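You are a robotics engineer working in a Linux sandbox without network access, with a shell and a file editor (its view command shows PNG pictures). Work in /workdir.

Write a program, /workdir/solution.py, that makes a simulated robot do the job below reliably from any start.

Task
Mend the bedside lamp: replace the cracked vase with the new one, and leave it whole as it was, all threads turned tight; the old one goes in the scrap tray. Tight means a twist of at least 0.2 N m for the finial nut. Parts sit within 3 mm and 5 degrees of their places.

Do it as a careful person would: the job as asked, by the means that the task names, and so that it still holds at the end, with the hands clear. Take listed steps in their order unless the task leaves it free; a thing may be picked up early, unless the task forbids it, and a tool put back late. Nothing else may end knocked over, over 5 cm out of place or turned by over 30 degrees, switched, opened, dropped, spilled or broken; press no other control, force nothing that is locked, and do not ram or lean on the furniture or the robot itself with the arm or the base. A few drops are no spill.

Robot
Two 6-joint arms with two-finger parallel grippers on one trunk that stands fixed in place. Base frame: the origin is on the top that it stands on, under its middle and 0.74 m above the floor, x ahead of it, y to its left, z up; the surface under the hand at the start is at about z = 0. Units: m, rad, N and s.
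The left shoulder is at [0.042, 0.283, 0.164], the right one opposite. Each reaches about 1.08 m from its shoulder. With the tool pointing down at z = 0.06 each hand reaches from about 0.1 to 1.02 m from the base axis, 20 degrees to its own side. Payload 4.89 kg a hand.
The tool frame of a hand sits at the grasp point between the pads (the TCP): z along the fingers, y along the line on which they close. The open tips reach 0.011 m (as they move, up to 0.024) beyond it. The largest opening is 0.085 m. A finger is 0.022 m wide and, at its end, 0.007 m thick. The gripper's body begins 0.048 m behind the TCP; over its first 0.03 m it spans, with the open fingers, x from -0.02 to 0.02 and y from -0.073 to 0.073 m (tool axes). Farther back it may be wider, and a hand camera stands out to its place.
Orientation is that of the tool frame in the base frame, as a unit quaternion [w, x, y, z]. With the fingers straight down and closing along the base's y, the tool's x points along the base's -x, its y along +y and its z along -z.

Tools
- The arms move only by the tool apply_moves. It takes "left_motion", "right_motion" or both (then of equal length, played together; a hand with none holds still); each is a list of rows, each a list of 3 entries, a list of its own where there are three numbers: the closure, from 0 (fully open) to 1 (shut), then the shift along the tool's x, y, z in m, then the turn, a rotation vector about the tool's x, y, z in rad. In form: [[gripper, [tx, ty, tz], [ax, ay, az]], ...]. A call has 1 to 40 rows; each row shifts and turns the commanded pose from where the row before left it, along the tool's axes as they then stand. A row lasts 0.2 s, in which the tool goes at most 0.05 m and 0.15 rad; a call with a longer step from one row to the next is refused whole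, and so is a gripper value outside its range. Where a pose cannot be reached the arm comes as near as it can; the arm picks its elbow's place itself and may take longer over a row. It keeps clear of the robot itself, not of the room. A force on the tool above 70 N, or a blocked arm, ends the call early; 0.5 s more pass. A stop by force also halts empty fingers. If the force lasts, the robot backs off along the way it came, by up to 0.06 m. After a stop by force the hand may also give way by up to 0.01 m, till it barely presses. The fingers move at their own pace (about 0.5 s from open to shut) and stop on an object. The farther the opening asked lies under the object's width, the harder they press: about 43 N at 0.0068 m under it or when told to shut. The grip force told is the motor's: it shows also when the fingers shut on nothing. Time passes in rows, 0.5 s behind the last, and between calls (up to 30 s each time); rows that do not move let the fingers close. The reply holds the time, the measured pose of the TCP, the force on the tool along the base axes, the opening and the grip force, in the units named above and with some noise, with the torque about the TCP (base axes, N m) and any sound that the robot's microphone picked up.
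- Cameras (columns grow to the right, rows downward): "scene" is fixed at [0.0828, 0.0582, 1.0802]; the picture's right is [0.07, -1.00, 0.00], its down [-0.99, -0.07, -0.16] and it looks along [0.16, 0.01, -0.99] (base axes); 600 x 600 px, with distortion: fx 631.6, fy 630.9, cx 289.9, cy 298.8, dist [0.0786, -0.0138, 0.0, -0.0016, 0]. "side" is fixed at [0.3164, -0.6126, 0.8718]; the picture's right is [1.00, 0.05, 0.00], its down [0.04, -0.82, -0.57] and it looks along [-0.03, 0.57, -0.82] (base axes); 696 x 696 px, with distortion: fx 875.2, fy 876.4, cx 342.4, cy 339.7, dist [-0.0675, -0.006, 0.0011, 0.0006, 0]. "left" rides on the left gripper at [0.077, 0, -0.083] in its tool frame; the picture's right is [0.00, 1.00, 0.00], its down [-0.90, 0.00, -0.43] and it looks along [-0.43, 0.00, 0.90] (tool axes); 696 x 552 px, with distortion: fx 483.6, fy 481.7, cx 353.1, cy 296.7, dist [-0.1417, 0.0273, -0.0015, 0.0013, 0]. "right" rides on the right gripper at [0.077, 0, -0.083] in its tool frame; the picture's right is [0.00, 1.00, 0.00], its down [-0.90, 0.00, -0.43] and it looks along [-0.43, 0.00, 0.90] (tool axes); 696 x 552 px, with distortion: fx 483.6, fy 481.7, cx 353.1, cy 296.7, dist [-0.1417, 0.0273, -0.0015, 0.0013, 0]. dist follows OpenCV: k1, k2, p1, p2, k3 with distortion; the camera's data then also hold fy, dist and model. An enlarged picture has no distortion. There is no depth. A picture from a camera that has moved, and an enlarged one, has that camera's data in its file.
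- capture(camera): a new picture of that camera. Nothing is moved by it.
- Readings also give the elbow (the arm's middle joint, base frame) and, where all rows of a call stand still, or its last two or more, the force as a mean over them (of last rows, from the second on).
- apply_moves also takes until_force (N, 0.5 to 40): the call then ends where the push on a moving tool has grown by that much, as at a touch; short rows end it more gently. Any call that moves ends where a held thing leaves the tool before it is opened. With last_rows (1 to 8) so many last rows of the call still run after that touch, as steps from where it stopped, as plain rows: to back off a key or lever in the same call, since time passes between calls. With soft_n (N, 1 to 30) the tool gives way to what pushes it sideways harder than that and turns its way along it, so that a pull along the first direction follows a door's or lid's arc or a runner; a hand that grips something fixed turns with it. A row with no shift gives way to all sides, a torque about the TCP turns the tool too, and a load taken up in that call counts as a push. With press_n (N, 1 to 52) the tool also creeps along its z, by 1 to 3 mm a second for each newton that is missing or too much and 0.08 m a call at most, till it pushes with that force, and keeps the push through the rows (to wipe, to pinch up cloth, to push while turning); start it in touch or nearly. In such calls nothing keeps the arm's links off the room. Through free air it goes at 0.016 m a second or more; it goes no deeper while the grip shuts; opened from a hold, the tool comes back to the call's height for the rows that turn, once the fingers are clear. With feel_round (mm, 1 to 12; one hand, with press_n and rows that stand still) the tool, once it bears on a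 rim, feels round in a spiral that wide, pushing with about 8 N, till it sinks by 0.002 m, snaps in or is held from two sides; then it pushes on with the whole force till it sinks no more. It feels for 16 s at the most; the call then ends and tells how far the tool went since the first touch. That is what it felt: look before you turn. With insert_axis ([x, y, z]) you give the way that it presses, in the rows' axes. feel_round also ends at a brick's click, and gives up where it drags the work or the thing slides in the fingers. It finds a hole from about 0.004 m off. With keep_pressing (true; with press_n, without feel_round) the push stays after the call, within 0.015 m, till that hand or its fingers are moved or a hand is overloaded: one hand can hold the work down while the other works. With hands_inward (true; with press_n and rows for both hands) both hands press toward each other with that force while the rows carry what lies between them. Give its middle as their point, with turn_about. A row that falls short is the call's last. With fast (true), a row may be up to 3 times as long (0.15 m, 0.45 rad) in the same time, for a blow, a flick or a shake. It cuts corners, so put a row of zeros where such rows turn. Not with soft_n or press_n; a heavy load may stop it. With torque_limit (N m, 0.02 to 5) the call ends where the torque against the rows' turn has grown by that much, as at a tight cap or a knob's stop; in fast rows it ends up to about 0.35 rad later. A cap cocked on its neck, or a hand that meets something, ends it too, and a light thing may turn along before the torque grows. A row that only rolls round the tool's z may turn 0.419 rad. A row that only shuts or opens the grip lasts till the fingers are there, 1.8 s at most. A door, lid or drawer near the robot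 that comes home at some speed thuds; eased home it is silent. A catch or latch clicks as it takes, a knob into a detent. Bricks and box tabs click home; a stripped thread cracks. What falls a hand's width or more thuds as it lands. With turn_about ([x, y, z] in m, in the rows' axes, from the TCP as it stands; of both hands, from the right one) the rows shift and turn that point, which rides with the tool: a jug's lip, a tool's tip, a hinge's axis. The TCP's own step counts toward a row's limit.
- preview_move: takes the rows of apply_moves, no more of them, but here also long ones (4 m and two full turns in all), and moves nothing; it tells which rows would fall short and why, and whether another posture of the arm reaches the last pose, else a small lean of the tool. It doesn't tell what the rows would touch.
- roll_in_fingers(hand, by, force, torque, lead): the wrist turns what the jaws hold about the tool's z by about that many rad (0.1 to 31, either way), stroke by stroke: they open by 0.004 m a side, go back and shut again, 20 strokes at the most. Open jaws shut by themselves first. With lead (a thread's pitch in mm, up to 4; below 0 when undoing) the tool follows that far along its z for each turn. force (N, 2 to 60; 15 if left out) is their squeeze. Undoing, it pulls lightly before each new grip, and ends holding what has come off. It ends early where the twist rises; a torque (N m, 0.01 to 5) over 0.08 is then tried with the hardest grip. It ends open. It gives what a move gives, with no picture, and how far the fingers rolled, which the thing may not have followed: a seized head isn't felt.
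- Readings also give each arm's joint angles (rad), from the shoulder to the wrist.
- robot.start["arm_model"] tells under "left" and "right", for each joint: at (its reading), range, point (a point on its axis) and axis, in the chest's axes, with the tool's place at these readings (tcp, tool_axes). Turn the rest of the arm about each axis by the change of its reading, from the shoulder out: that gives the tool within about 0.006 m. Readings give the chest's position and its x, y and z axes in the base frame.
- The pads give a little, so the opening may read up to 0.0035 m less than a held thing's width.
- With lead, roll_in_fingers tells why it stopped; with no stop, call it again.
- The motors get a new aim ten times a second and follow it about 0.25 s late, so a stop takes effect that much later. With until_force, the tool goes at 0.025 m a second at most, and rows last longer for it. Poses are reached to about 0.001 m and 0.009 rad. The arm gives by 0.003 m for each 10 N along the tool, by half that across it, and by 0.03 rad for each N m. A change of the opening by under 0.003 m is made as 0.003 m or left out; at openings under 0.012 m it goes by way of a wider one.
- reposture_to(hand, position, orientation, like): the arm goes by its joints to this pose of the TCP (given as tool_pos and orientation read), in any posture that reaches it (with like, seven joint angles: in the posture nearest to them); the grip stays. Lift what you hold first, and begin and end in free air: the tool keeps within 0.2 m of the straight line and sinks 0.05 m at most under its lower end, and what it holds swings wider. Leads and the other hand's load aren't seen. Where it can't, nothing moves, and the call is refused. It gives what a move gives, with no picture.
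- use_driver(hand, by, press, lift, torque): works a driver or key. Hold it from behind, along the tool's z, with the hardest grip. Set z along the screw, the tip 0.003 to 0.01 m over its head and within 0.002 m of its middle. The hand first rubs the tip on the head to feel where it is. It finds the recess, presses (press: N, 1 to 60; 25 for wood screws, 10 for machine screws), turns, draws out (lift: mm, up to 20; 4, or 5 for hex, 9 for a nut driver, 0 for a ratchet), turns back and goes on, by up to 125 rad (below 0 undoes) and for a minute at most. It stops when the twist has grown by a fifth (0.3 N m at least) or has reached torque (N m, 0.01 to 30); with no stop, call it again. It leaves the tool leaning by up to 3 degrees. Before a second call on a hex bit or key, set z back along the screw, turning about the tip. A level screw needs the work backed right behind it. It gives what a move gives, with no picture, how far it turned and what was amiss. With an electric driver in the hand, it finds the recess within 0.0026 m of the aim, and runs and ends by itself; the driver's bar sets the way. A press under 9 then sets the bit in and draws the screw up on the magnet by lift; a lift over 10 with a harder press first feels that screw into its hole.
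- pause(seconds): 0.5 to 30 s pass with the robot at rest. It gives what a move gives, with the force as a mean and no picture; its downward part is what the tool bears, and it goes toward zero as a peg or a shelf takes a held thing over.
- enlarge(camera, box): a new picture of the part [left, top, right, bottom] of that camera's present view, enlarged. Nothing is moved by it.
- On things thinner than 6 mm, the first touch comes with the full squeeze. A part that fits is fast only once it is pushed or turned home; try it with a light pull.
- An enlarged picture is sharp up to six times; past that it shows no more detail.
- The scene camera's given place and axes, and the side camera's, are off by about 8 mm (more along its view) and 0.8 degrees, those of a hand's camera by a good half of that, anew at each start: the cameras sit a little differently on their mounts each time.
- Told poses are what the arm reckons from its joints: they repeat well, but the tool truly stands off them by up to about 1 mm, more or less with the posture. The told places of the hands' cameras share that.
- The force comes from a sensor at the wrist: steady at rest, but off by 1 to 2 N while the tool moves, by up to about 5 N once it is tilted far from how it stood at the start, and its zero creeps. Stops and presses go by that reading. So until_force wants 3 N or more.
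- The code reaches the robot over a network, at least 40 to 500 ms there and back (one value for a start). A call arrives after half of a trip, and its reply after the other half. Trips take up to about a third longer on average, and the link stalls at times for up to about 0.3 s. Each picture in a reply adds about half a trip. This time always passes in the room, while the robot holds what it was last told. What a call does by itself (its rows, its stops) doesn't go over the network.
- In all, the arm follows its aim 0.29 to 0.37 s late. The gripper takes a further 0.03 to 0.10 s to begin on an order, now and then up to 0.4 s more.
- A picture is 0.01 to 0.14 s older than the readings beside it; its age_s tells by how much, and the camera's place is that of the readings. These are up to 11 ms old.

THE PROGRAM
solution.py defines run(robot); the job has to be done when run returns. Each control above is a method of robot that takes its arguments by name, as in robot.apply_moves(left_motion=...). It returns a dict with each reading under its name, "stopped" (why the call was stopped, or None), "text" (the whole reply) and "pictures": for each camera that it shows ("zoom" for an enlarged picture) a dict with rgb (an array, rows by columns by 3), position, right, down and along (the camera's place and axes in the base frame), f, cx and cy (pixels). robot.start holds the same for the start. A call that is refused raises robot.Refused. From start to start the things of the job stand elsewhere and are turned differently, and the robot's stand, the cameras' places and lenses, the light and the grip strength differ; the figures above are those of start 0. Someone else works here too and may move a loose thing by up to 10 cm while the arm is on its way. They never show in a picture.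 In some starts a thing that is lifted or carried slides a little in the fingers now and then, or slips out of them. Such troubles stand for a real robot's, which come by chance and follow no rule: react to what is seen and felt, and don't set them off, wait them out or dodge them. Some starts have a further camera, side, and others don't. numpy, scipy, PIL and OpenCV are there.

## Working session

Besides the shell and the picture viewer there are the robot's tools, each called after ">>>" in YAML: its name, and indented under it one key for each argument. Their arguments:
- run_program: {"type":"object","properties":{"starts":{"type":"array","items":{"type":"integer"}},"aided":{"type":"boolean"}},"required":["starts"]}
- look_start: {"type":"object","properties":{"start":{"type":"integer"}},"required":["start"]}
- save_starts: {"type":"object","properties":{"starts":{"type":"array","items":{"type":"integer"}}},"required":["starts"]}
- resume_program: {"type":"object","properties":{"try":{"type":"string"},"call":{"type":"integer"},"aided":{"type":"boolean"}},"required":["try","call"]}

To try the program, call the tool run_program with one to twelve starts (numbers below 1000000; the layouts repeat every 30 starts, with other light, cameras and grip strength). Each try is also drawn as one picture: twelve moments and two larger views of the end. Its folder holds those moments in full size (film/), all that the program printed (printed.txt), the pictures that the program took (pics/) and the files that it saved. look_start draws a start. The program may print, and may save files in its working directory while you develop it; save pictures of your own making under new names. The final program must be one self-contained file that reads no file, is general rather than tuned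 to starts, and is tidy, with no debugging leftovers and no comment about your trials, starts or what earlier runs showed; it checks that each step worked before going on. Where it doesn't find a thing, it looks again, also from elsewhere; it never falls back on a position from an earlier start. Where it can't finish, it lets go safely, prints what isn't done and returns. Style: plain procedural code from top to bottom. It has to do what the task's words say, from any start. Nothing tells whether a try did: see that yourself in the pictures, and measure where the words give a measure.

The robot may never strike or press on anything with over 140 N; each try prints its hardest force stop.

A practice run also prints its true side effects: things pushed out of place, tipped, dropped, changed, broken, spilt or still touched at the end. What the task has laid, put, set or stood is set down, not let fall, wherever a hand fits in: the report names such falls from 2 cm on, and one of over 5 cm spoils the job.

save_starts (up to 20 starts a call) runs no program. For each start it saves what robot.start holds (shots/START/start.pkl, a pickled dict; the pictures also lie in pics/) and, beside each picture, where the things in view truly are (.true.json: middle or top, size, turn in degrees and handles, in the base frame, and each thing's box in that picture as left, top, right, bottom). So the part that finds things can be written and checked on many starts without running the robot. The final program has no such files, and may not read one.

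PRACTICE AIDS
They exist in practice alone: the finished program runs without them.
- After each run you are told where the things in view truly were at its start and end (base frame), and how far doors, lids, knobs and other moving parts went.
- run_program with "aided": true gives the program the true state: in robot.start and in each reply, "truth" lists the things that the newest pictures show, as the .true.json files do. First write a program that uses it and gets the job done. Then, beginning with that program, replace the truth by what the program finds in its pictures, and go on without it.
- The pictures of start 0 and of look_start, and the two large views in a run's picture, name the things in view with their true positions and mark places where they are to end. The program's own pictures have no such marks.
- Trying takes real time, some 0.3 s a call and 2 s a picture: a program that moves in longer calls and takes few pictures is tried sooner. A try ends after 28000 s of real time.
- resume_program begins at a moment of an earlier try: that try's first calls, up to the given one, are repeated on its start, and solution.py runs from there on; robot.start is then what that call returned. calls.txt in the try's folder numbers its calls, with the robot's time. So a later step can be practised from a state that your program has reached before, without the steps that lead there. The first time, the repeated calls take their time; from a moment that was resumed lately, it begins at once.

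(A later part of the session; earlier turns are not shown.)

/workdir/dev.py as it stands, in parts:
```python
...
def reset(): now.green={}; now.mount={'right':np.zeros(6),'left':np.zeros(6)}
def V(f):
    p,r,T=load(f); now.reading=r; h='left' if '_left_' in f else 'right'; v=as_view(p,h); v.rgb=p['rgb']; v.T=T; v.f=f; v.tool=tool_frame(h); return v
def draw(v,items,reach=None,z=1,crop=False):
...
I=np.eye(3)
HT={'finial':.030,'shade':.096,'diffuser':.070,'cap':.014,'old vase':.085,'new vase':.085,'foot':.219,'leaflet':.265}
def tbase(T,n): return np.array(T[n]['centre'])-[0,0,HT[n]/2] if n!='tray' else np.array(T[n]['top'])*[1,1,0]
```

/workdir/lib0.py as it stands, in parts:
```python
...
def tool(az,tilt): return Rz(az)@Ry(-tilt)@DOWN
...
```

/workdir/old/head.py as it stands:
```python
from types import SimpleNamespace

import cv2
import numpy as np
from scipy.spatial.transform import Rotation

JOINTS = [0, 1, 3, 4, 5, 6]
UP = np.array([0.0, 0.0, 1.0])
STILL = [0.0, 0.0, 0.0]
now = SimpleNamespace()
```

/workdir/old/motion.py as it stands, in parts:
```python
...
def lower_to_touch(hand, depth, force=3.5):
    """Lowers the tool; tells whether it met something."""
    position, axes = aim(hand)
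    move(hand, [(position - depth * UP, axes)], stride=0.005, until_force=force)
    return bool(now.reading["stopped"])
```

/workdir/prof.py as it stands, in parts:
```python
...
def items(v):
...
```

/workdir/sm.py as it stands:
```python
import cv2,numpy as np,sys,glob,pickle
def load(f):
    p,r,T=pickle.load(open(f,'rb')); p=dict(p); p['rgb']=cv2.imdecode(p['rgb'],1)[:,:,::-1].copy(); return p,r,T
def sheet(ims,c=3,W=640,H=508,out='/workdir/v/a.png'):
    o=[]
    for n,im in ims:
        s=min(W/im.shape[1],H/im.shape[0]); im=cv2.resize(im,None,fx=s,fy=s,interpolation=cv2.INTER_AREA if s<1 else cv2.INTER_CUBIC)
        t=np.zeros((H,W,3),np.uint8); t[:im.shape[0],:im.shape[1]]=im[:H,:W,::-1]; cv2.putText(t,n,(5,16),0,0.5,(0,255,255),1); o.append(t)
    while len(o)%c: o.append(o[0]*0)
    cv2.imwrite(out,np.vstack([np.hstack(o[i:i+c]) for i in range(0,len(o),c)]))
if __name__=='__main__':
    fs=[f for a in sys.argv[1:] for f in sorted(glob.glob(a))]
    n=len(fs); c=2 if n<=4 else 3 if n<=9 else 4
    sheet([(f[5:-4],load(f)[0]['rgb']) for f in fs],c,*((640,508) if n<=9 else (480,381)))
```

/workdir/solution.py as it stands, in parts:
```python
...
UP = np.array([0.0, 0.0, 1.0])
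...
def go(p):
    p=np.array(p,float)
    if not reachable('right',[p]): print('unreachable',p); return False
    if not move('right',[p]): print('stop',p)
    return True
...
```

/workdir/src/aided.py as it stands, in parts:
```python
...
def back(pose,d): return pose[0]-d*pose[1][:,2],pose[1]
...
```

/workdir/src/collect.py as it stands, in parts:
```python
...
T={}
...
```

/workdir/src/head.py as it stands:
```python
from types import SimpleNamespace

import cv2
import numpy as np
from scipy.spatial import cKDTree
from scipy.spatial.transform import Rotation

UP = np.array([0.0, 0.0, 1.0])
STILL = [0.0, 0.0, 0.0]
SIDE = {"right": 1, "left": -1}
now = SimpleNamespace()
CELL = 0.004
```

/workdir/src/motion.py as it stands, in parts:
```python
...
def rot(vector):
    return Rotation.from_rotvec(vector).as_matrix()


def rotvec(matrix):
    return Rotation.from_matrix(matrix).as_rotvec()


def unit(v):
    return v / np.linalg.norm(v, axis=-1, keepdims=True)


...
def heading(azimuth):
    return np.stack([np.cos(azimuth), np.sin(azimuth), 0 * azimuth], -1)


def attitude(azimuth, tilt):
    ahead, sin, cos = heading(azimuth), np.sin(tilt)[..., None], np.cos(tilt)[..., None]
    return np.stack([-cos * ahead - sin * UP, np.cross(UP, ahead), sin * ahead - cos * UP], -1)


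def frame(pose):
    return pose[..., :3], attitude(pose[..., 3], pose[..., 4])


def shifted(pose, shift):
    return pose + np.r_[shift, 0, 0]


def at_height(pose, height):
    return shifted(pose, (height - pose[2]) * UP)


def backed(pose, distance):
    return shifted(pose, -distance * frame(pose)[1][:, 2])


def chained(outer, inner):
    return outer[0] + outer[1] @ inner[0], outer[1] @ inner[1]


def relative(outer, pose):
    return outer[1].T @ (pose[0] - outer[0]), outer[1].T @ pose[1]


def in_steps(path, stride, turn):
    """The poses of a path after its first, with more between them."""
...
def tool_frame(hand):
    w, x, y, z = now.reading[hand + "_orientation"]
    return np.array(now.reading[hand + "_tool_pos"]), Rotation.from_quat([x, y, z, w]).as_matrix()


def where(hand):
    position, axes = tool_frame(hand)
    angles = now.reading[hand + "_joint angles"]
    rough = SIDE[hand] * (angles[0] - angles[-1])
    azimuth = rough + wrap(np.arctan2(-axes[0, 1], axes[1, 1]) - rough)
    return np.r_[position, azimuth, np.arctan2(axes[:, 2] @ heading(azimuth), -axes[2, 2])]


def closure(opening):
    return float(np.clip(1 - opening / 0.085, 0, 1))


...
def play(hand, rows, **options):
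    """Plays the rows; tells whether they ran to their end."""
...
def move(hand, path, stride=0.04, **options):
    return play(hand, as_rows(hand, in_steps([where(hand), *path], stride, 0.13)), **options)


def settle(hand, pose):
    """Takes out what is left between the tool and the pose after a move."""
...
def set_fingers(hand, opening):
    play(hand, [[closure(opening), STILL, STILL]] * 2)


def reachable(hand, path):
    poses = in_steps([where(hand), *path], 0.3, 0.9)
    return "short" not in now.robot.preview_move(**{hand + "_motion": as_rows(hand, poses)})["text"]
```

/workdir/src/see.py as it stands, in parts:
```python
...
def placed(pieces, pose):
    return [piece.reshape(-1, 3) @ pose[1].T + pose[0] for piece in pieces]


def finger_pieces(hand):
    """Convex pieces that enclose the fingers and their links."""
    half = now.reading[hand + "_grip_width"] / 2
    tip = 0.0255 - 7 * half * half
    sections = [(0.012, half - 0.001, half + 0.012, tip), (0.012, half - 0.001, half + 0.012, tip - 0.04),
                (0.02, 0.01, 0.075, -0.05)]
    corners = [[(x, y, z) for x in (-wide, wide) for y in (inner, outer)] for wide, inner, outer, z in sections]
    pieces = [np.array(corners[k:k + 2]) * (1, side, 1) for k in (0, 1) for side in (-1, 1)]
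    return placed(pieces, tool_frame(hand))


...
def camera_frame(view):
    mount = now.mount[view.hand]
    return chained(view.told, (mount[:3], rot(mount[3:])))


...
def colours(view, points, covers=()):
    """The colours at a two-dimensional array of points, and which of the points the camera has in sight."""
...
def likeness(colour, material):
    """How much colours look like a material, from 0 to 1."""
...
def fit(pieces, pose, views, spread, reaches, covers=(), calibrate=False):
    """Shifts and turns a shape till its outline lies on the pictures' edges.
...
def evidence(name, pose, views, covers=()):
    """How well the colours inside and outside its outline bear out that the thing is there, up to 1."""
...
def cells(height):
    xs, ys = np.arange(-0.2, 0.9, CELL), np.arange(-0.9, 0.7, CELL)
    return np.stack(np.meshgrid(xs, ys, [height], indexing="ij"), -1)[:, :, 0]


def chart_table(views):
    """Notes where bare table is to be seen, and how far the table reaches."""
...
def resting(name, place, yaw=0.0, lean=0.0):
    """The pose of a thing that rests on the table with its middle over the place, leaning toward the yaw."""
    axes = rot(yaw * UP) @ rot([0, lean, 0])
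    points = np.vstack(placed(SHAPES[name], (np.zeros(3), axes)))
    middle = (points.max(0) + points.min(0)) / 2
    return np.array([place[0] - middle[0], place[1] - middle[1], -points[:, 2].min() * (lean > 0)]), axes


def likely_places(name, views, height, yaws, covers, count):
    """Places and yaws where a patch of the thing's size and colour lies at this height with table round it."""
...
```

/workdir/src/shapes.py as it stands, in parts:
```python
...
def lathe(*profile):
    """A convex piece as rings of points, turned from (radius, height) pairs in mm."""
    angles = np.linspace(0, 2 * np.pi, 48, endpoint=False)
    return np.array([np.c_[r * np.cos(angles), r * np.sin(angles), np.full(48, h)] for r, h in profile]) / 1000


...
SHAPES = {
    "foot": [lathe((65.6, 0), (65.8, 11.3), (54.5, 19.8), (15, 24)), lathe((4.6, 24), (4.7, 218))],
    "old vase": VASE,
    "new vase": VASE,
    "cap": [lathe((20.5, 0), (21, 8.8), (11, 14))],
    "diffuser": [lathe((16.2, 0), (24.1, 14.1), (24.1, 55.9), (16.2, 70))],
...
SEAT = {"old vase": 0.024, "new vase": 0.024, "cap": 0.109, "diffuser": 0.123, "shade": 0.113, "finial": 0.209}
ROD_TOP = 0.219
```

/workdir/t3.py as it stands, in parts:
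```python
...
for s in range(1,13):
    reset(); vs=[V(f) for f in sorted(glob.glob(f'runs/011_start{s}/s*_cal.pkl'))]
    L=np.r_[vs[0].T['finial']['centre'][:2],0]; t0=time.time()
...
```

View /workdir/v/a.png

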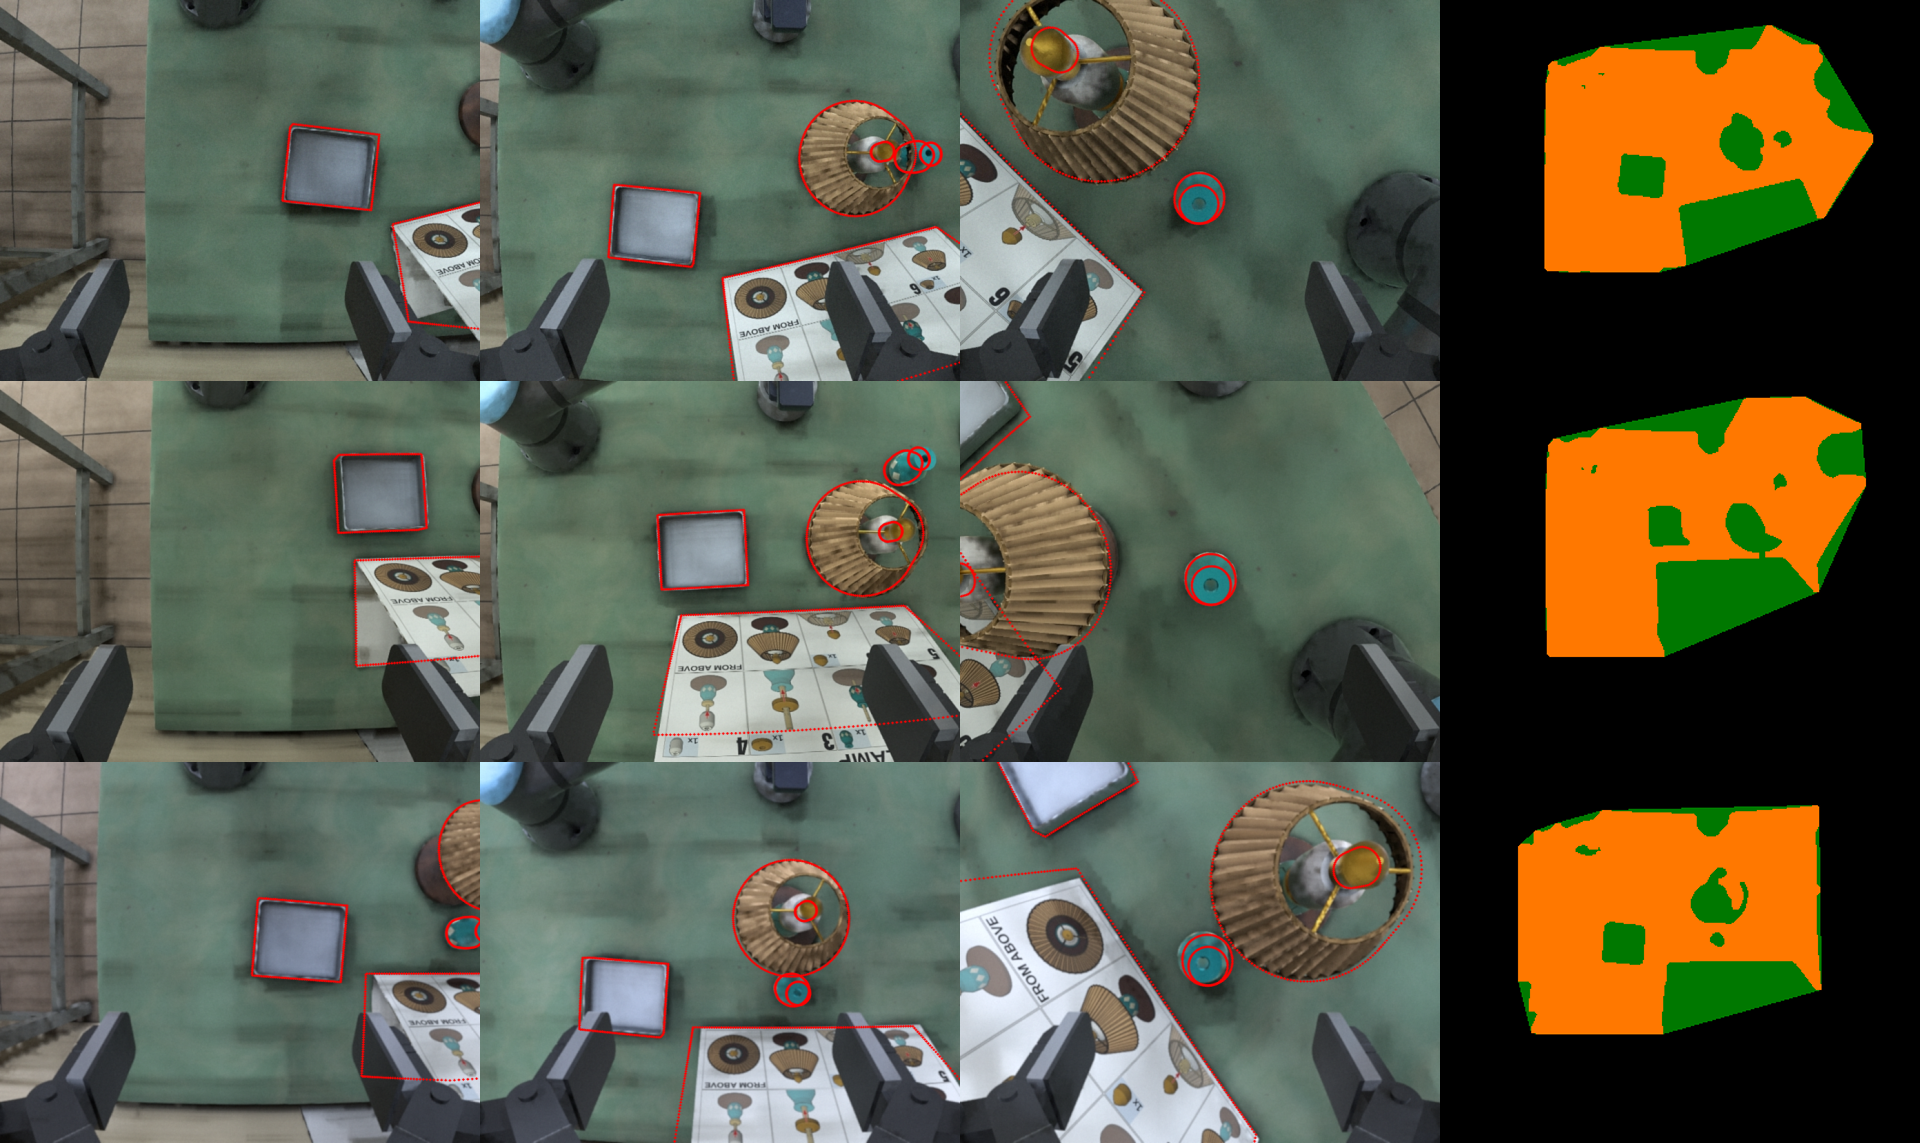

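```bash
cd /workdir && cat > t5.py <<'E'
from dev import *
E={};ims=[]
LAMP=placed(SHAPES['shade'][:1],(.113*UP,I))+placed(SHAPES['finial'],(.209*UP,I))
BELOW={'new vase':[],'cap':['new vase'],'diffuser':['new vase','cap'],'shade':['new vase','cap','diffuser'],'finial':['new vase','cap','diffuser']}
rng=np.random.default_rng(0)
for s in (3,4,5,7,8,9,12):
    reset(); vs=[V(f) for f in sorted(glob.glob(f'runs/011_start{s}/s*_cal.pkl'))]
    L=np.r_[vs[0].T['finial']['centre'][:2],0]
    pose,m=fit(LAMP[:1],(L+[.004,-.004,0],I),vs[:4],[.02,.02,0,0,0,0],[.014,.010,.006],(),True)
    L0,m=fit(LAMP,pose,vs,[.02,.02,0,0,0,0],[.004,.003,.002,.0015,.0015],(),True)
    for f in sorted(glob.glob(f'runs/011_start{s}/s*_right_over*.pkl')):
        n=f.split('_')[-1][:-4].replace('vase',' vase'); v=V(f); b=tbase(v.T,n); R=v.tool[1]; fw=unit(np.cross(R[:,1],UP)); B=np.array([fw,R[:,1],UP])*1000
        p,m=fit(SHAPES[n],(b+rng.uniform(-.002,.002,3),I),[v],[.004,.004,.004,.03,.03,0],[.004,.003,.002,.0015,.001])
        p2,m2=fit(SHAPES[n],(b+rng.uniform(-.002,.002,3),I),[v],[.004,.004,.004,0,0,0],[.004,.003,.002,.0015,.001])
        cov=placed(SHAPES[n][:1],p)+[q for k in BELOW[n] for q in placed(SHAPES[k],(L+SEAT[k]*UP,I))]
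        F=np.r_[v.T['foot']['centre'][:2],0]
        l,ml=fit(SHAPES['foot'],(L0[0]+np.r_[rng.uniform(-.001,.001,2),0],I),[v],[.003,.003,0,0,0,0],[.003,.002,.0015],cov)
        e=[*(B@(p[0]-b)),*np.degrees(B@p[1][:,2]/1000)[:2],m,*(B@(p2[0]-b)),*(B@(l[0]-F))[:2],ml,*(B@(L0[0]-F))[:2],evidence(n,p,[v])]
        E.setdefault(n,[]).append(e)
        if s in(4,8) : ims.append((n,draw(v,[(n,p),('foot',l)],.001)))
np.set_printoptions(precision=2,suppress=True,linewidth=200)
print('part f/l/z, tilt f/l, match | no-tilt f/l/z | lamp f/l match | lamp0 f/l | evid')
for k,e in E.items(): e=np.array(e); print(k,len(e)); print('  mean',e.mean(0)); print('  std ',e.std(0))
sheet(ims[:8],4,480,381)
E
python3 t5.py
```

```text
part f/l/z, tilt f/l, match | no-tilt f/l/z | lamp f/l match | lamp0 f/l | evid
new vase 7
  mean [-0.63 -0.08 -1.43  0.02  0.04  0.5  -0.27 -0.03 -1.64  0.67  0.22  0.93 -0.07  0.26  0.79]
  std  [0.5  0.28 0.46 0.06 0.17 0.03 0.79 0.47 0.52 0.47 0.25 0.01 0.23 0.32 0.03]
cap 7
  mean [-1.62  0.26  0.55 -0.02  0.12  0.86 -1.56  0.29  0.51  0.48  0.19  0.96 -0.07  0.26  0.86]
  std  [0.53 0.46 0.36 0.14 0.23 0.04 0.57 0.45 0.33 0.3  0.29 0.02 0.23 0.32 0.05]
diffuser 6
  mean [ 0.15  0.21 -0.62 -0.1  -0.02  0.54 -0.3   0.21 -0.39  0.45  0.2   0.96 -0.07  0.3   0.86]
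  std  [1.06 0.56 0.5  0.06 0.35 0.07 0.94 0.59 0.4  0.37 0.27 0.04 0.25 0.33 0.06]
shade 6
  mean [-0.03  0.17  0.61 -0.11 -0.02  0.88 -0.04  0.16  0.54 -0.06  0.11  0.    0.04  0.3   0.89]
  std  [0.37 0.38 0.27 0.11 0.18 0.02 0.38 0.38 0.25 0.64 0.68 0.   0.34 0.24 0.06]
finial 6
  mean [-0.69  0.22 -0.25  0.03 -0.11  0.77 -0.76  0.18 -0.12  0.46  0.14  0.19 -0.07  0.3   0.58]
  std  [0.3  0.27 0.59 0.04 0.19 0.07 0.52 0.26 0.47 0.4  0.38 0.03 0.25 0.33 0.01]
```

View /workdir/v/a.png

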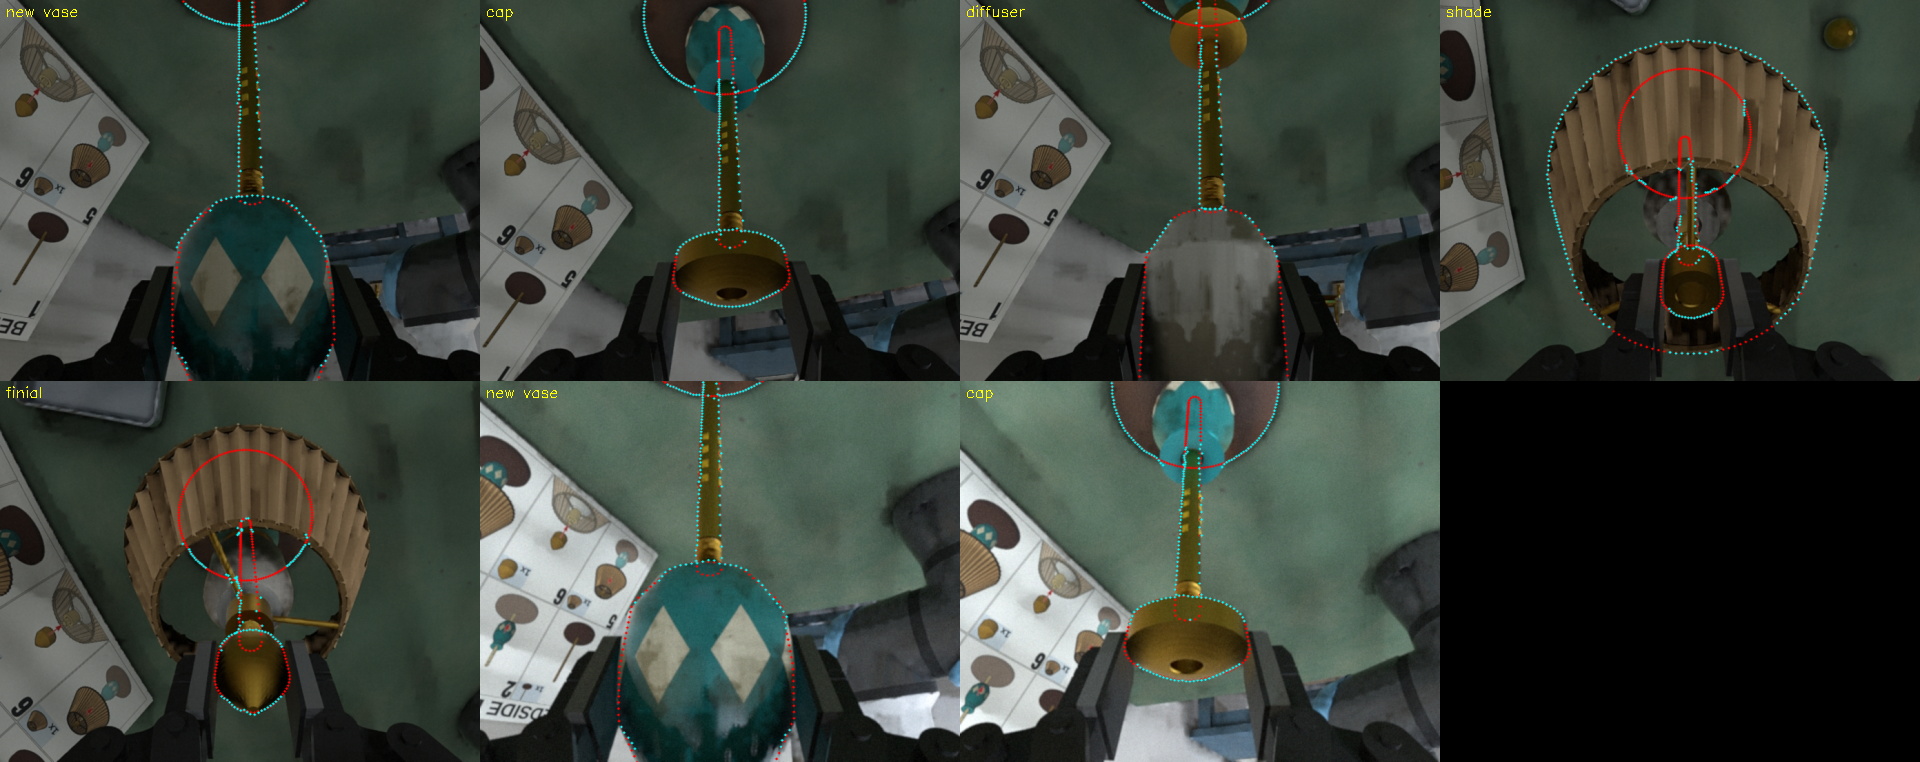

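```bash
cd /workdir && cat >> src/shapes.py <<'E'
LEANS = {"old vase": (1.6, 1.8, np.pi), "new vase": (1.6, 1.8, np.pi), "cap": (np.pi / 2, 2.5, np.pi),
         "diffuser": (np.pi / 2,), "shade": (), "finial": (np.pi / 2, 2.3)}

# Grips: the hand's tilt, the height on the part that is gripped, that point's x and z in the tool's axes, the opening.
# The rod rises through a part's middle, so the low parts are taken from the side, with the palm clear of it.
GRIPS = {"old vase": (0.68, 0.032, 0, 0.010, 0.085), "new vase": (0.68, 0.032, 0, 0.010, 0.085),
         "cap": (0.45, 0.005, 0.005, 0.0205, 0.075), "diffuser": (0.68, 0.030, 0, 0.008, 0.085),
         "shade": (0, 0.096, 0, 0.014, 0.045), "finial": (0, 0.011, 0, 0.016, 0.05)}
TOP_GRIPS = dict(GRIPS, **{"old vase": (0, 0.08, 0, 0.008, 0.075), "new vase": (0, 0.08, 0, 0.008, 0.075),
                           "cap": (0, 0.005, 0, 0.019, 0.065), "diffuser": (0, 0.045, 0, 0.01, 0.075)})

# The hand's body and camera as spheres (x, y, z, radius) in the tool's axes.
HAND = np.array([(0, 0.055, -0.04, 0.02), (0, -0.055, -0.04, 0.02), (0, 0.05, -0.07, 0.023), (0, -0.05, -0.07, 0.023),
                 (0, 0, -0.08, 0.033), (0, 0, -0.115, 0.04), (0, 0, -0.16, 0.042), (0, 0, -0.2, 0.05),
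                 (0.085, 0, -0.097, 0.028), (0.055, 0, -0.125, 0.02)])
E
cat >> src/see.py <<'E'


def pieces_of(names):
    return [piece for name in names for piece in placed(SHAPES[name], now.things[name])]


def centre(name):
    points = np.vstack(pieces_of([name]))
    return (points.max(0) + points.min(0)) / 2


def upright(pose):
    return pose[1][2, 2] > 0.99


def covers_of(name, view):
    """The pieces of other things that may stand between this camera and a thing on the table."""
    eye = camera_frame(view)[0]
    others = [other for other in now.things if other != name and (other != "tray" or name not in SEAT)]
    pieces = pieces_of(others)
    if name not in now.things:
        return pieces
    distance = np.linalg.norm(centre(name) - eye)
    return [piece for piece in pieces if np.linalg.norm(piece.mean(0) - eye) < distance]


def refit(name, pose, views, covers, reaches=(0.008, 0.005, 0.003, 0.002, 0.0015)):
    """Fits a thing that rests on something level. Gives its pose and how well the pictures bear it out."""
    turning = 0.0 if name in SEAT and upright(pose) else 0.3
    pose, match = fit(SHAPES[name], pose, views, [0.03, 0.03, 0, 0, 0, turning], reaches, covers)
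    return pose, 0.7 * evidence(name, pose, views, covers) + 0.3 * match


def recognise(name, views, leans=(0.0,), bottom=0.0):
    """The pose at which the pictures show the thing, or None."""
    covers = pieces_of(other for other in now.things if other != name and (other, name) != ("tray", "old vase"))
    yaws = [0.0] if name in SEAT else np.arange(-np.pi / 2, np.pi / 2, 0.1)
    height = bottom + (0.0 if name == "leaflet" else 0.4 * SHAPES[name][0][-1, 0, 2])
    best, best_score = None, 0.45
    for place, facing in likely_places(name, views, height, yaws, covers, 3):
        for lean in leans:
            for yaw in np.arange(12) * np.pi / 6 if 0 < lean < 3 else [facing]:
                origin, axes = resting(name, place, yaw, lean)
                pose, score = refit(name, (origin + bottom * UP, axes), views, covers, (0.016, 0.01, 0.006, 0.003))
                if score - 0.03 * (lean > 0) > best_score:
                    best, best_score = pose, score - 0.03 * (lean > 0)
    return best


def with_spokes(pose, view):
    """The shade's pose, turned by the least that puts its x axis on one of its three spokes."""
    turns = np.radians(np.arange(-60, 60, 0.5))
    spokes = heading(turns[:, None] + np.arange(3) * 2 * np.pi / 3)[:, :, None] * np.linspace(0.018, 0.04, 12)[:, None]
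    colour, shown = colours(view, (spokes.reshape(len(turns), -1, 3) + 0.082 * UP) @ pose[1].T + pose[0])
    brass = (likeness(colour, "brass") * shown).sum(1)
    return pose[0], pose[1] @ rot(turns[np.argmax(np.convolve(np.tile(brass, 3), np.hanning(15), "same")[240:480])] * UP)
E
cat > src/plan.py <<'E'


# ---------------------------------------------------------------- room for the arm

def shoulder(hand):
    return np.add(now.robot.start["arm_model"][hand]["point"][0], now.robot.start["chest position"])


def bearing(hand, wrist):
    """The direction of the arm's upright plane, which lies beside the wrist."""
    x, y, _ = np.moveaxis(wrist - shoulder(hand), -1, 0)
    return np.arctan2(y, x) - SIDE[hand] * np.arcsin(0.134 / np.maximum(np.hypot(x, y), 0.135))


def surface(pieces, pose):
    rings = [np.linspace(a, b, int(np.abs(a - b).max() / 0.008) + 2) for piece in pieces for a, b in zip(piece, piece[1:])]
    return np.vstack(placed(rings, pose))


def obstacles(without=()):
    points = [surface(SHAPES[name], pose) for name, pose in now.things.items() if name not in without]
    points += [surface([lathe((55, 0), (55, 30), (35, 40), (35, 700))], (np.zeros(3), np.eye(3)))]
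    points += [surface([lathe((75, 0), (75, 240))], (shoulder(hand) * (1, 1, 0), np.eye(3))) for hand in SIDE]
    return cKDTree(np.vstack(points))


def arm_spheres(hand, poses, opening):
    """Spheres round the hand, wrist and forearm at each pose, and how much room the arm leaves itself there."""
    position, axes = frame(poses)
    fingers = [(x, side * (opening / 2 + 0.004), z, 0.006) for side in (-1, 1) for x in (-0.006, 0.006) for z in (-0.015, 0.0, 0.012)]
    balls = np.vstack([fingers, HAND])
    own = position[:, None] + balls[:, :3] @ axes.transpose(0, 2, 1)
    wrist = position - 0.242 * axes[..., 2]
    plane = bearing(hand, wrist)
    beside = SIDE[hand] * np.cross(UP, heading(plane))
    knuckle = wrist - 0.1 * SIDE[hand] * unit(np.cross(axes[..., 2], beside))
    span = knuckle - 0.134 * beside - shoulder(hand)
    length = np.linalg.norm(span, axis=1, keepdims=True)
    along = (0.425 ** 2 - 0.392 ** 2 + length ** 2) / (2 * length)
    elbow = shoulder(hand) + (along * span + np.sqrt(np.maximum(0.425 ** 2 - along ** 2, 0)) * SIDE[hand] * np.cross(span, beside)) / length
    links = [np.linspace(shoulder(hand) + span, elbow, 8, axis=1)[:, :6], np.linspace(knuckle - 0.15 * beside, knuckle, 3, axis=1), wrist[:, None]]
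    centres, radii = np.concatenate([own, *links], axis=1), np.r_[balls[:, 3], [0.05] * 6, [0.062] * 4]
    upper_arm = np.linspace(shoulder(hand), elbow, 9, axis=1) + 0.137 * beside[:, None]
    near = np.r_[:len(balls), -2, -1]
    fold = (np.linalg.norm(centres[:, near, None] - upper_arm[:, None], axis=3) - radii[near, None] - 0.075).min((1, 2))
    usable = (length[:, 0] < 0.8) & (np.abs(poses[:, 3] - plane) < 2.92)
    return centres, radii, np.where(usable, fold, -1.0)


def clearances(hand, poses, cloud, opening, loaded=False):
    """The least distance at each pose from the arm, and what it holds, to the table, the things and the arm itself."""
    centres, radii, room = arm_spheres(hand, poses, opening)
    room = np.minimum(room, (centres[..., 2] - radii + 0.012 * (radii < 0.01)).min(1))
    if loaded:
        load = np.vstack(placed([piece[:, ::4] for piece in SHAPES[now.held]], now.hold))
        position, axes = frame(poses)
        centres = np.concatenate([centres, position[:, None] + load @ axes.transpose(0, 2, 1)], axis=1)
        radii = np.r_[radii, np.full(len(load), 0.008)]
    return np.minimum(room, (cloud.query(centres, distance_upper_bound=0.1)[0] - radii).min(1))


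def route(hand, goal, then=()):
    """A clear path to the goal, from which the arm can also go on through the further poses, or None."""
    start, cloud = where(hand), obstacles([now.held])
    opening, previews = now.reading[hand + "_grip_width"], 0
    needed = min(0.025, clearances(hand, np.array([start, goal]), cloud, opening, bool(now.held)).min() - 0.004)
    for outward, detour in ((0.0, False), (0.08, False), (0.0, True), (0.08, True)):
        for height in (0.0, 0.13, 0.2, 0.28, 0.35, 0.42):
            first, last = (shifted(at_height(end, max(height, end[2])), outward * unit((end[:3] - shoulder(hand)) * (1, 1, 0)))
                           for end in (start, goal))
            middle = np.r_[shoulder(hand)[:2] + (0.36, 0.24 * SIDE[hand]), (first[2:] + last[2:]) / 2]
            path = [first, middle, last, goal] if detour else [first, last, goal]
            if clearances(hand, in_steps([start, *path], 0.015, 0.08), cloud, opening, bool(now.held)).min() < needed:
                continue
            if reachable(hand, [*path, *then]):
                return path
            previews += 1
            if previews == 4:
                return None
            break
    return None


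def travel(hand, goal, then=()):
    path = route(hand, goal, then)
    return path is not None and move(hand, path)


def grip_hold(grip):
    """The pose in the tool's axes of an upright part in this grip."""
    tilt, height, x, z, _ = grip
    axes = attitude(np.float64(0), np.float64(tilt)).T
    return np.array([x, 0, z]) - height * axes[:, 2], axes


def holding_pose(hold, point, azimuth):
    """The hand's pose that stands a part held in this way upright on the point."""
    tilt = np.arctan2(-hold[1][0, 2], -hold[1][2, 2])
    return np.r_[point - attitude(np.float64(azimuth), tilt) @ hold[0], azimuth, tilt]


def ranked(hand, poses, opening, rise, without):
    """Those of the poses that leave room to come in along the fingers and to go straight up, the best first."""
    cloud, choices = obstacles(without), []
    for pose in poses:
        path = in_steps([backed(pose, STANDOFF + 0.02), pose, shifted(pose, rise * UP)], 0.02, 1)
        room = clearances(hand, path, cloud, opening).min()
        if room > 0.003:
            natural = bearing(hand, pose[:3]) + 0.3 * SIDE[hand]
            fold = arm_spheres(hand, path, opening)[2].min()
            choices.append((abs(pose[3] - natural) - 60 * min(room, 0.025) - 15 * min(fold, 0.09), pose))
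    return [pose for _, pose in sorted(choices, key=lambda choice: choice[0])]


def stances(hand, hold, point, opening, rise, without, azimuths=None):
    if azimuths is None:
        azimuths = bearing(hand, point) + np.arange(-2.6, 2.7, 0.2)
    return ranked(hand, [holding_pose(hold, point, azimuth) for azimuth in azimuths], opening, rise, without)


def lamp_parts():
    return ["foot", *now.stack]


def seat(name):
    return now.things["foot"][0] + SEAT[name] * UP


def keep_lanes():
    """Notes the room that the hand will need at the rod, the tray and the new vase, so that nothing is put there."""
    grip, lanes = GRIPS["new vase"], []
    for point, without in ((seat("old vase"), []), (now.things["tray"][0], ["tray"]), (now.things["new vase"][0], ["new vase"])):
        for pose in stances("right", grip_hold(grip), point, grip[4], 0.2, lamp_parts() + without)[:1]:
            centres, radii, _ = arm_spheres("right", np.linspace(backed(pose, STANDOFF), pose, 4), grip[4])
            lanes.append(np.c_[centres.reshape(-1, 3), np.tile(radii, 4)])
    now.lanes = np.vstack(lanes)


def free_places(name):
    """Places on the bare table for a part, the best first: with room round it, out of the lanes, near the lamp."""
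    points = np.vstack(placed(SHAPES[name], (np.zeros(3), np.eye(3))))
    radius, height = points[:, 0].max(), points[:, 2].max()
    places = cells(0)[::5, ::5].reshape(-1, 3)
    bare, inland = (CELL * cv2.distanceTransform(area, cv2.DIST_L2, 5)[::5, ::5].ravel() - radius for area in (now.bare, now.table))
    gap = cKDTree(obstacles([name]).data[::3, :2]).query(places[:, :2], distance_upper_bound=0.3)[0] - radius
    lanes = now.lanes[now.lanes[:, 2] - now.lanes[:, 3] < height + 0.015]
    aside = (np.linalg.norm(places[:, None, :2] - lanes[:, :2], axis=2) - lanes[:, 3]).min(1, initial=1.0) - radius
    cost = (np.linalg.norm(places - now.things["foot"][0], axis=1) - 4 * np.minimum(gap, 0.08) - 3 * np.minimum(inland, 0.1)
            - 20 * np.minimum(aside, 0.02))
    usable = (bare > 0.01) & (inland > 0.03) & (gap > 0.025) & (np.linalg.norm(places - shoulder("right") * (1, 1, 0), axis=1) > 0.33)
    return places[usable][np.argsort(cost[usable])]
E
cat >> src/head.py <<'E'
STANDOFF = 0.08
PITCH = 0.0015
STROKE = 5.6
E
cat > src/job.py <<'E'


# ---------------------------------------------------------------- looking for things

class Stuck(Exception):
    """The job cannot go on."""


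def look_at(hand, point, distance, tilts, turn=0.0):
    """Brings the hand's camera to about this distance from the point and takes a picture; None if it can't."""
    natural, cloud, tries = bearing(hand, point) + 0.3 * SIDE[hand] + turn, obstacles([now.held]), 0
    for further in (0.0, 0.07, 0.15):
        for azimuth in natural + np.array([0, 0.6, -0.6, 1.2, -1.2, 1.8, -1.8, 2.4, -2.4]):
            for tilt in tilts:
                eye = np.array([0.077, 0, -0.083]) + (distance + further) * np.array([-0.36, 0, 0.93])
                pose = np.r_[point - attitude(azimuth, np.float64(tilt)) @ eye, azimuth, tilt]
                if clearances(hand, pose[None], cloud, 0.085)[0] < 0.025 or tries == 8:
                    continue
                tries += 1
                if travel(hand, pose):
                    return look(hand)
    return None


def overview(poses):
    return [look("right") for pose in poses if travel("right", np.array(pose))]


def rest(hand):
    """Swings an arm out of the other's way."""
    turns = (0.3, 0.8, 1.3, 1.8) if hand == "left" else (0.2, -0.4)
    path = [np.r_[shoulder(hand) + 0.52 * heading(np.float64(turn)) + 0.3 * UP, turn + 0.25 * SIDE[hand], 0] for turn in turns]
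    if not (travel(hand, path[0], path[1:]) and move(hand, path[1:])):
        raise Stuck(f"the {hand} arm can't get out of the way")


def calibrate_on_lamp(shade):
    """Looks at the lamp from all round, which tells its place and how the camera sits on the hand."""
    over = shade[0] * (1, 1, 0) + 0.275 * UP
    poses = [np.r_[over, bearing("right", over) + turn, 0] for turn in (2.3, 0.8, -0.8, -2.3)]
    views = overview([np.r_[over - 0.04 * heading(np.float64(1.4)), 1.4, 0.68], *poses])
    lamp = placed(SHAPES["shade"][:1], (SEAT["shade"] * UP, np.eye(3))) + placed(SHAPES["finial"], (SEAT["finial"] * UP, np.eye(3)))
    pose, spread = (over * (1, 1, 0), np.eye(3)), [0.02, 0.02, 0, 0, 0, 0]
    if len(views) < 4:
        return False
    pose, _ = fit(lamp[:1], pose, views[1:], spread, (0.016, 0.012, 0.008, 0.006), calibrate=True)
    pose, match = fit(lamp, pose, views, spread, (0.004, 0.003, 0.002, 0.0015, 0.0015), calibrate=True)
    now.stack = ["old vase", "cap", "diffuser", "shade", "finial"]
    set_lamp(pose[0])
    now.things["shade"] = with_spokes(now.things["shade"], views[-1])
    now.shade_axes = now.things["shade"][1]
    return match > 0.5


def set_lamp(place):
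    now.things["foot"] = place, np.eye(3)
    for name in now.stack:
        now.things[name] = seat(name), now.things.get(name, (place, np.eye(3)))[1]


def survey():
    """Finds the lamp, the leaflet, the tray, the new vase and the bare table."""
    rest("left")
    views = []
    for poses in VANTAGES:
        views += overview(poses)
        chart_table(views)
        if not now.stack:
            shade = recognise("shade", views, bottom=SEAT["shade"])
            if shade is None or not calibrate_on_lamp(shade):
                now.things, now.stack, now.mount["right"] = {}, [], np.zeros(6)
                continue
            chart_table(views)
        for name in ("leaflet", "tray", "new vase"):
            pose = now.things.get(name) or recognise(name, views)
            if pose:
                now.things[name] = pose
        if all(name in now.things for name in SHAPES):
            break
    missing = [name for name in ("shade", "tray", "new vase") if name not in now.things]
    if missing:
        raise Stuck(f"the {missing[0]} is nowhere to be seen")
    keep_lanes()


def on_rod(name, view):
    """Whether the picture shows the part at its seat."""
    pose = seat(name), np.eye(3)
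    found, _ = fit(SHAPES[name], pose, [view], [0.001, 0.001, 0.01, 0, 0, 0], (0.006, 0.004, 0.002))
    return evidence(name, found, [view]) > 0.3 and abs(found[0][2] - pose[0][2]) < 0.004


def seen_in_place(name, views):
    """Whether the last picture shows a thing on the table about where it is thought to be; if so, refines its pose."""
    covers = covers_of(name, views[-1])
    pose, score = refit(name, now.things[name], views[-1:], covers)
    if score < 0.4 or np.linalg.norm(pose[0] - now.things[name][0]) > 0.007:
        return False
    now.things[name] = refit(name, pose, views, covers, (0.003, 0.002, 0.0015))[0]
    return True


def locate(hand, name, place):
    """Finds a loose part, beginning at the place where it was last, and gives a picture of it from above."""
    old_axes = now.things.get(name, (place, np.eye(3)))[1]
    now.things.pop(name, None)
    for distance in (0.25, 0.3, 0.45, 0.3, None, 0.3, None, 0.3):
        views = overview(VANTAGES[0] + VANTAGES[1]) if distance is None else [look_at(hand, place, distance, (-0.3, 0.0))]
        views = [view for view in views if view]
        pose = recognise(name, views, (0.0, *LEANS[name])) if views else None
        if pose is None:
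            continue
        now.things[name] = pose
        near = np.linalg.norm((centre(name) - place)[:2]) < 0.05 and distance in (0.25, 0.3)
        place = centre(name)
        if near and not upright(pose):
            views += [view for view in [look_at(hand, place, 0.25, (0.3, 0.0), 1.2)] if view]
            pose = recognise(name, views, (0.0, *LEANS[name])) or pose
        if near:
            pose = refit(name, pose, views, covers_of(name, views[0]))[0]
            now.things[name] = with_spokes((pose[0], old_axes), views[0]) if name == "shade" else pose
            return views[0]
    raise Stuck(f"the {name} is nowhere to be seen")


# ---------------------------------------------------------------- taking and setting down

def lower(hand, depth, stride, **options):
    """Lowers the tool; tells whether it met something."""
    move(hand, [shifted(where(hand), -depth * UP)], stride, **{"until_force": 3.5, **options})
    return bool(now.reading["stopped"])


def held_pose(hand):
    return chained(tool_frame(hand), now.hold)


def gripping(hand):
    return now.reading[hand + "_grip_width"] > 0.014 and "left the tool" not in str(now.reading["stopped"])


def still_held(hand):
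    """Feels and looks whether the part is still in the fingers, and notes where it has slid to."""
    if not gripping(hand):
        return False
    view, pose, fits = look(hand), held_pose(hand), []
    for slide in (0.0, 0.006, 0.012, 0.018):
        found, match = fit(SHAPES[now.held], (pose[0] - slide * UP, pose[1]), [view], [0.003, 0.003, 0.01, 0.08, 0.08, 0],
                           (0.005, 0.004, 0.003, 0.002, 0.0015))
        fits.append((match + evidence(now.held, found, [view]) - 3 * slide, found))
    score, found = max(fits, key=lambda entry: entry[0])
    if score > 0.7 and (np.linalg.norm(found[0] - pose[0]) > 0.003 or found[1][:, 2] @ pose[1][:, 2] < np.cos(0.05)):
        now.hold = relative(tool_frame(hand), found)
    return True


def let_go(hand, opening):
    """Opens the fingers and draws them back."""
    now.things[now.held], now.held = held_pose(hand), None
    set_fingers(hand, opening)
    for pose in (backed(where(hand), STANDOFF), shifted(where(hand), STANDOFF * UP), backed(where(hand), 0.04)):
        if reachable(hand, [pose]):
            return move(hand, [pose])
    return False


def close_on(hand, name, pose):
    """Shuts the fingers on the part at this pose; tells whether they hold it."""
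    set_fingers(hand, 0.0)
    offset, axes = relative(tool_frame(hand), pose)
    now.held, now.hold = name, (offset * (1, 0, 1), axes)
    return gripping(hand)


def approach(hand, poses, opening, rise):
    """Goes to stand off the first of the poses that the arm can work at, and gives that pose, or None."""
    for pose in poses[:10]:
        path = route(hand, backed(pose, STANDOFF), [pose, shifted(pose, rise * UP)])
        if path:
            now.grip[hand] = closure(opening)
            return pose if move(hand, path) else None
    return None


def grasp_on_table(hand, name, poses, opening, rise, above):
    """Takes a loose part, looking again on the way in. Gives whether it is held, or None if there is no way to it."""
    first = now.things[name][0]
    pose = approach(hand, poses, opening, rise)
    if pose is None:
        return None
    views = [above, look(hand)]
    if not seen_in_place(name, views):
        return False
    if move(hand, [shifted(pose, now.things[name][0] - first)], 0.005, until_force=6) and seen_in_place(name, views + [look(hand)]):
        settle(hand, shifted(pose, now.things[name][0] - first))
        if close_on(hand, name, now.things[name]):
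            return True
        let_go(hand, opening)
    else:
        move(hand, [backed(where(hand), STANDOFF)])
    return False


def grasp_upright(hand, name, grip, rise, above):
    point, axes = now.things[name]
    azimuths = rotvec(axes)[2] + np.arange(-6, 7) * np.pi / 3 if name == "shade" else None
    return grasp_on_table(hand, name, stances(hand, grip_hold(grip), point, grip[4], rise, [name], azimuths), grip[4], rise, above)


def raise_to(hand, height):
    """Lifts the held part straight up till its bottom is at this height; tells whether it is still held."""
    rise = height - held_pose(hand)[0][2]
    if rise > 0.03:
        move(hand, [shifted(where(hand), 0.02 * UP)], 0.01)
    if gripping(hand):
        move(hand, [shifted(where(hand), max(height - held_pose(hand)[0][2], 0) * UP)], 0.025)
    return still_held(hand)


def set_down(hand, pose, point, opening):
    """Lowers the held part from above the point till it stands there, lets go and looks; tells whether it stands."""
    name = now.held
    if not still_held(hand):
        return False
    move(hand, [holding_pose(now.hold, point + 0.02 * UP, pose[3])], 0.005, until_force=4)
    if not (lower(hand, 0.035, 0.002) and gripping(hand)) or held_pose(hand)[0][2] > point[2] + 0.016:
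        return False
    let_go(hand, opening)
    origin, axes = now.things[name]
    now.things[name] = np.r_[origin[:2], point[2]], rot(np.arctan2(axes[1, 0], axes[0, 0]) * UP)
    return True


def set_aside(hand, grip=None):
    """Stands the held part on a free place of the table from which the right hand can take it again."""
    name, tries = now.held, 0
    opening = (grip or GRIPS[name])[4]
    for point in free_places(name)[:400]:
        azimuths = where(hand)[3] + np.arange(-3, 4) * np.pi / 3 if name == "shade" else None
        if not stances("right", grip_hold(GRIPS[name]), point, GRIPS[name][4], 0.2, [name], azimuths):
            continue
        for pose in stances(hand, now.hold, point, opening, 0.2 if hand == "right" else 0.05, [name], azimuths)[:2]:
            tries += 1
            path = route(hand, shifted(pose, 0.04 * UP), [pose, backed(pose, STANDOFF)])
            if path:
                return move(hand, path) and set_down(hand, pose, point, opening) and seen_in_place(name, [look(hand)])
        if tries > 24:
            break
    raise Stuck(f"there is no free place for the {name}")


def shift_nearer(name, above):
    """Moves a part to where the right hand can take it from the side: from above, with whichever hand gets there."""
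    hand, grip = "right", TOP_GRIPS[name]
    held = grasp_upright(hand, name, grip, 0.06, above)
    if held is None:
        hand = "left"
        rest("right")
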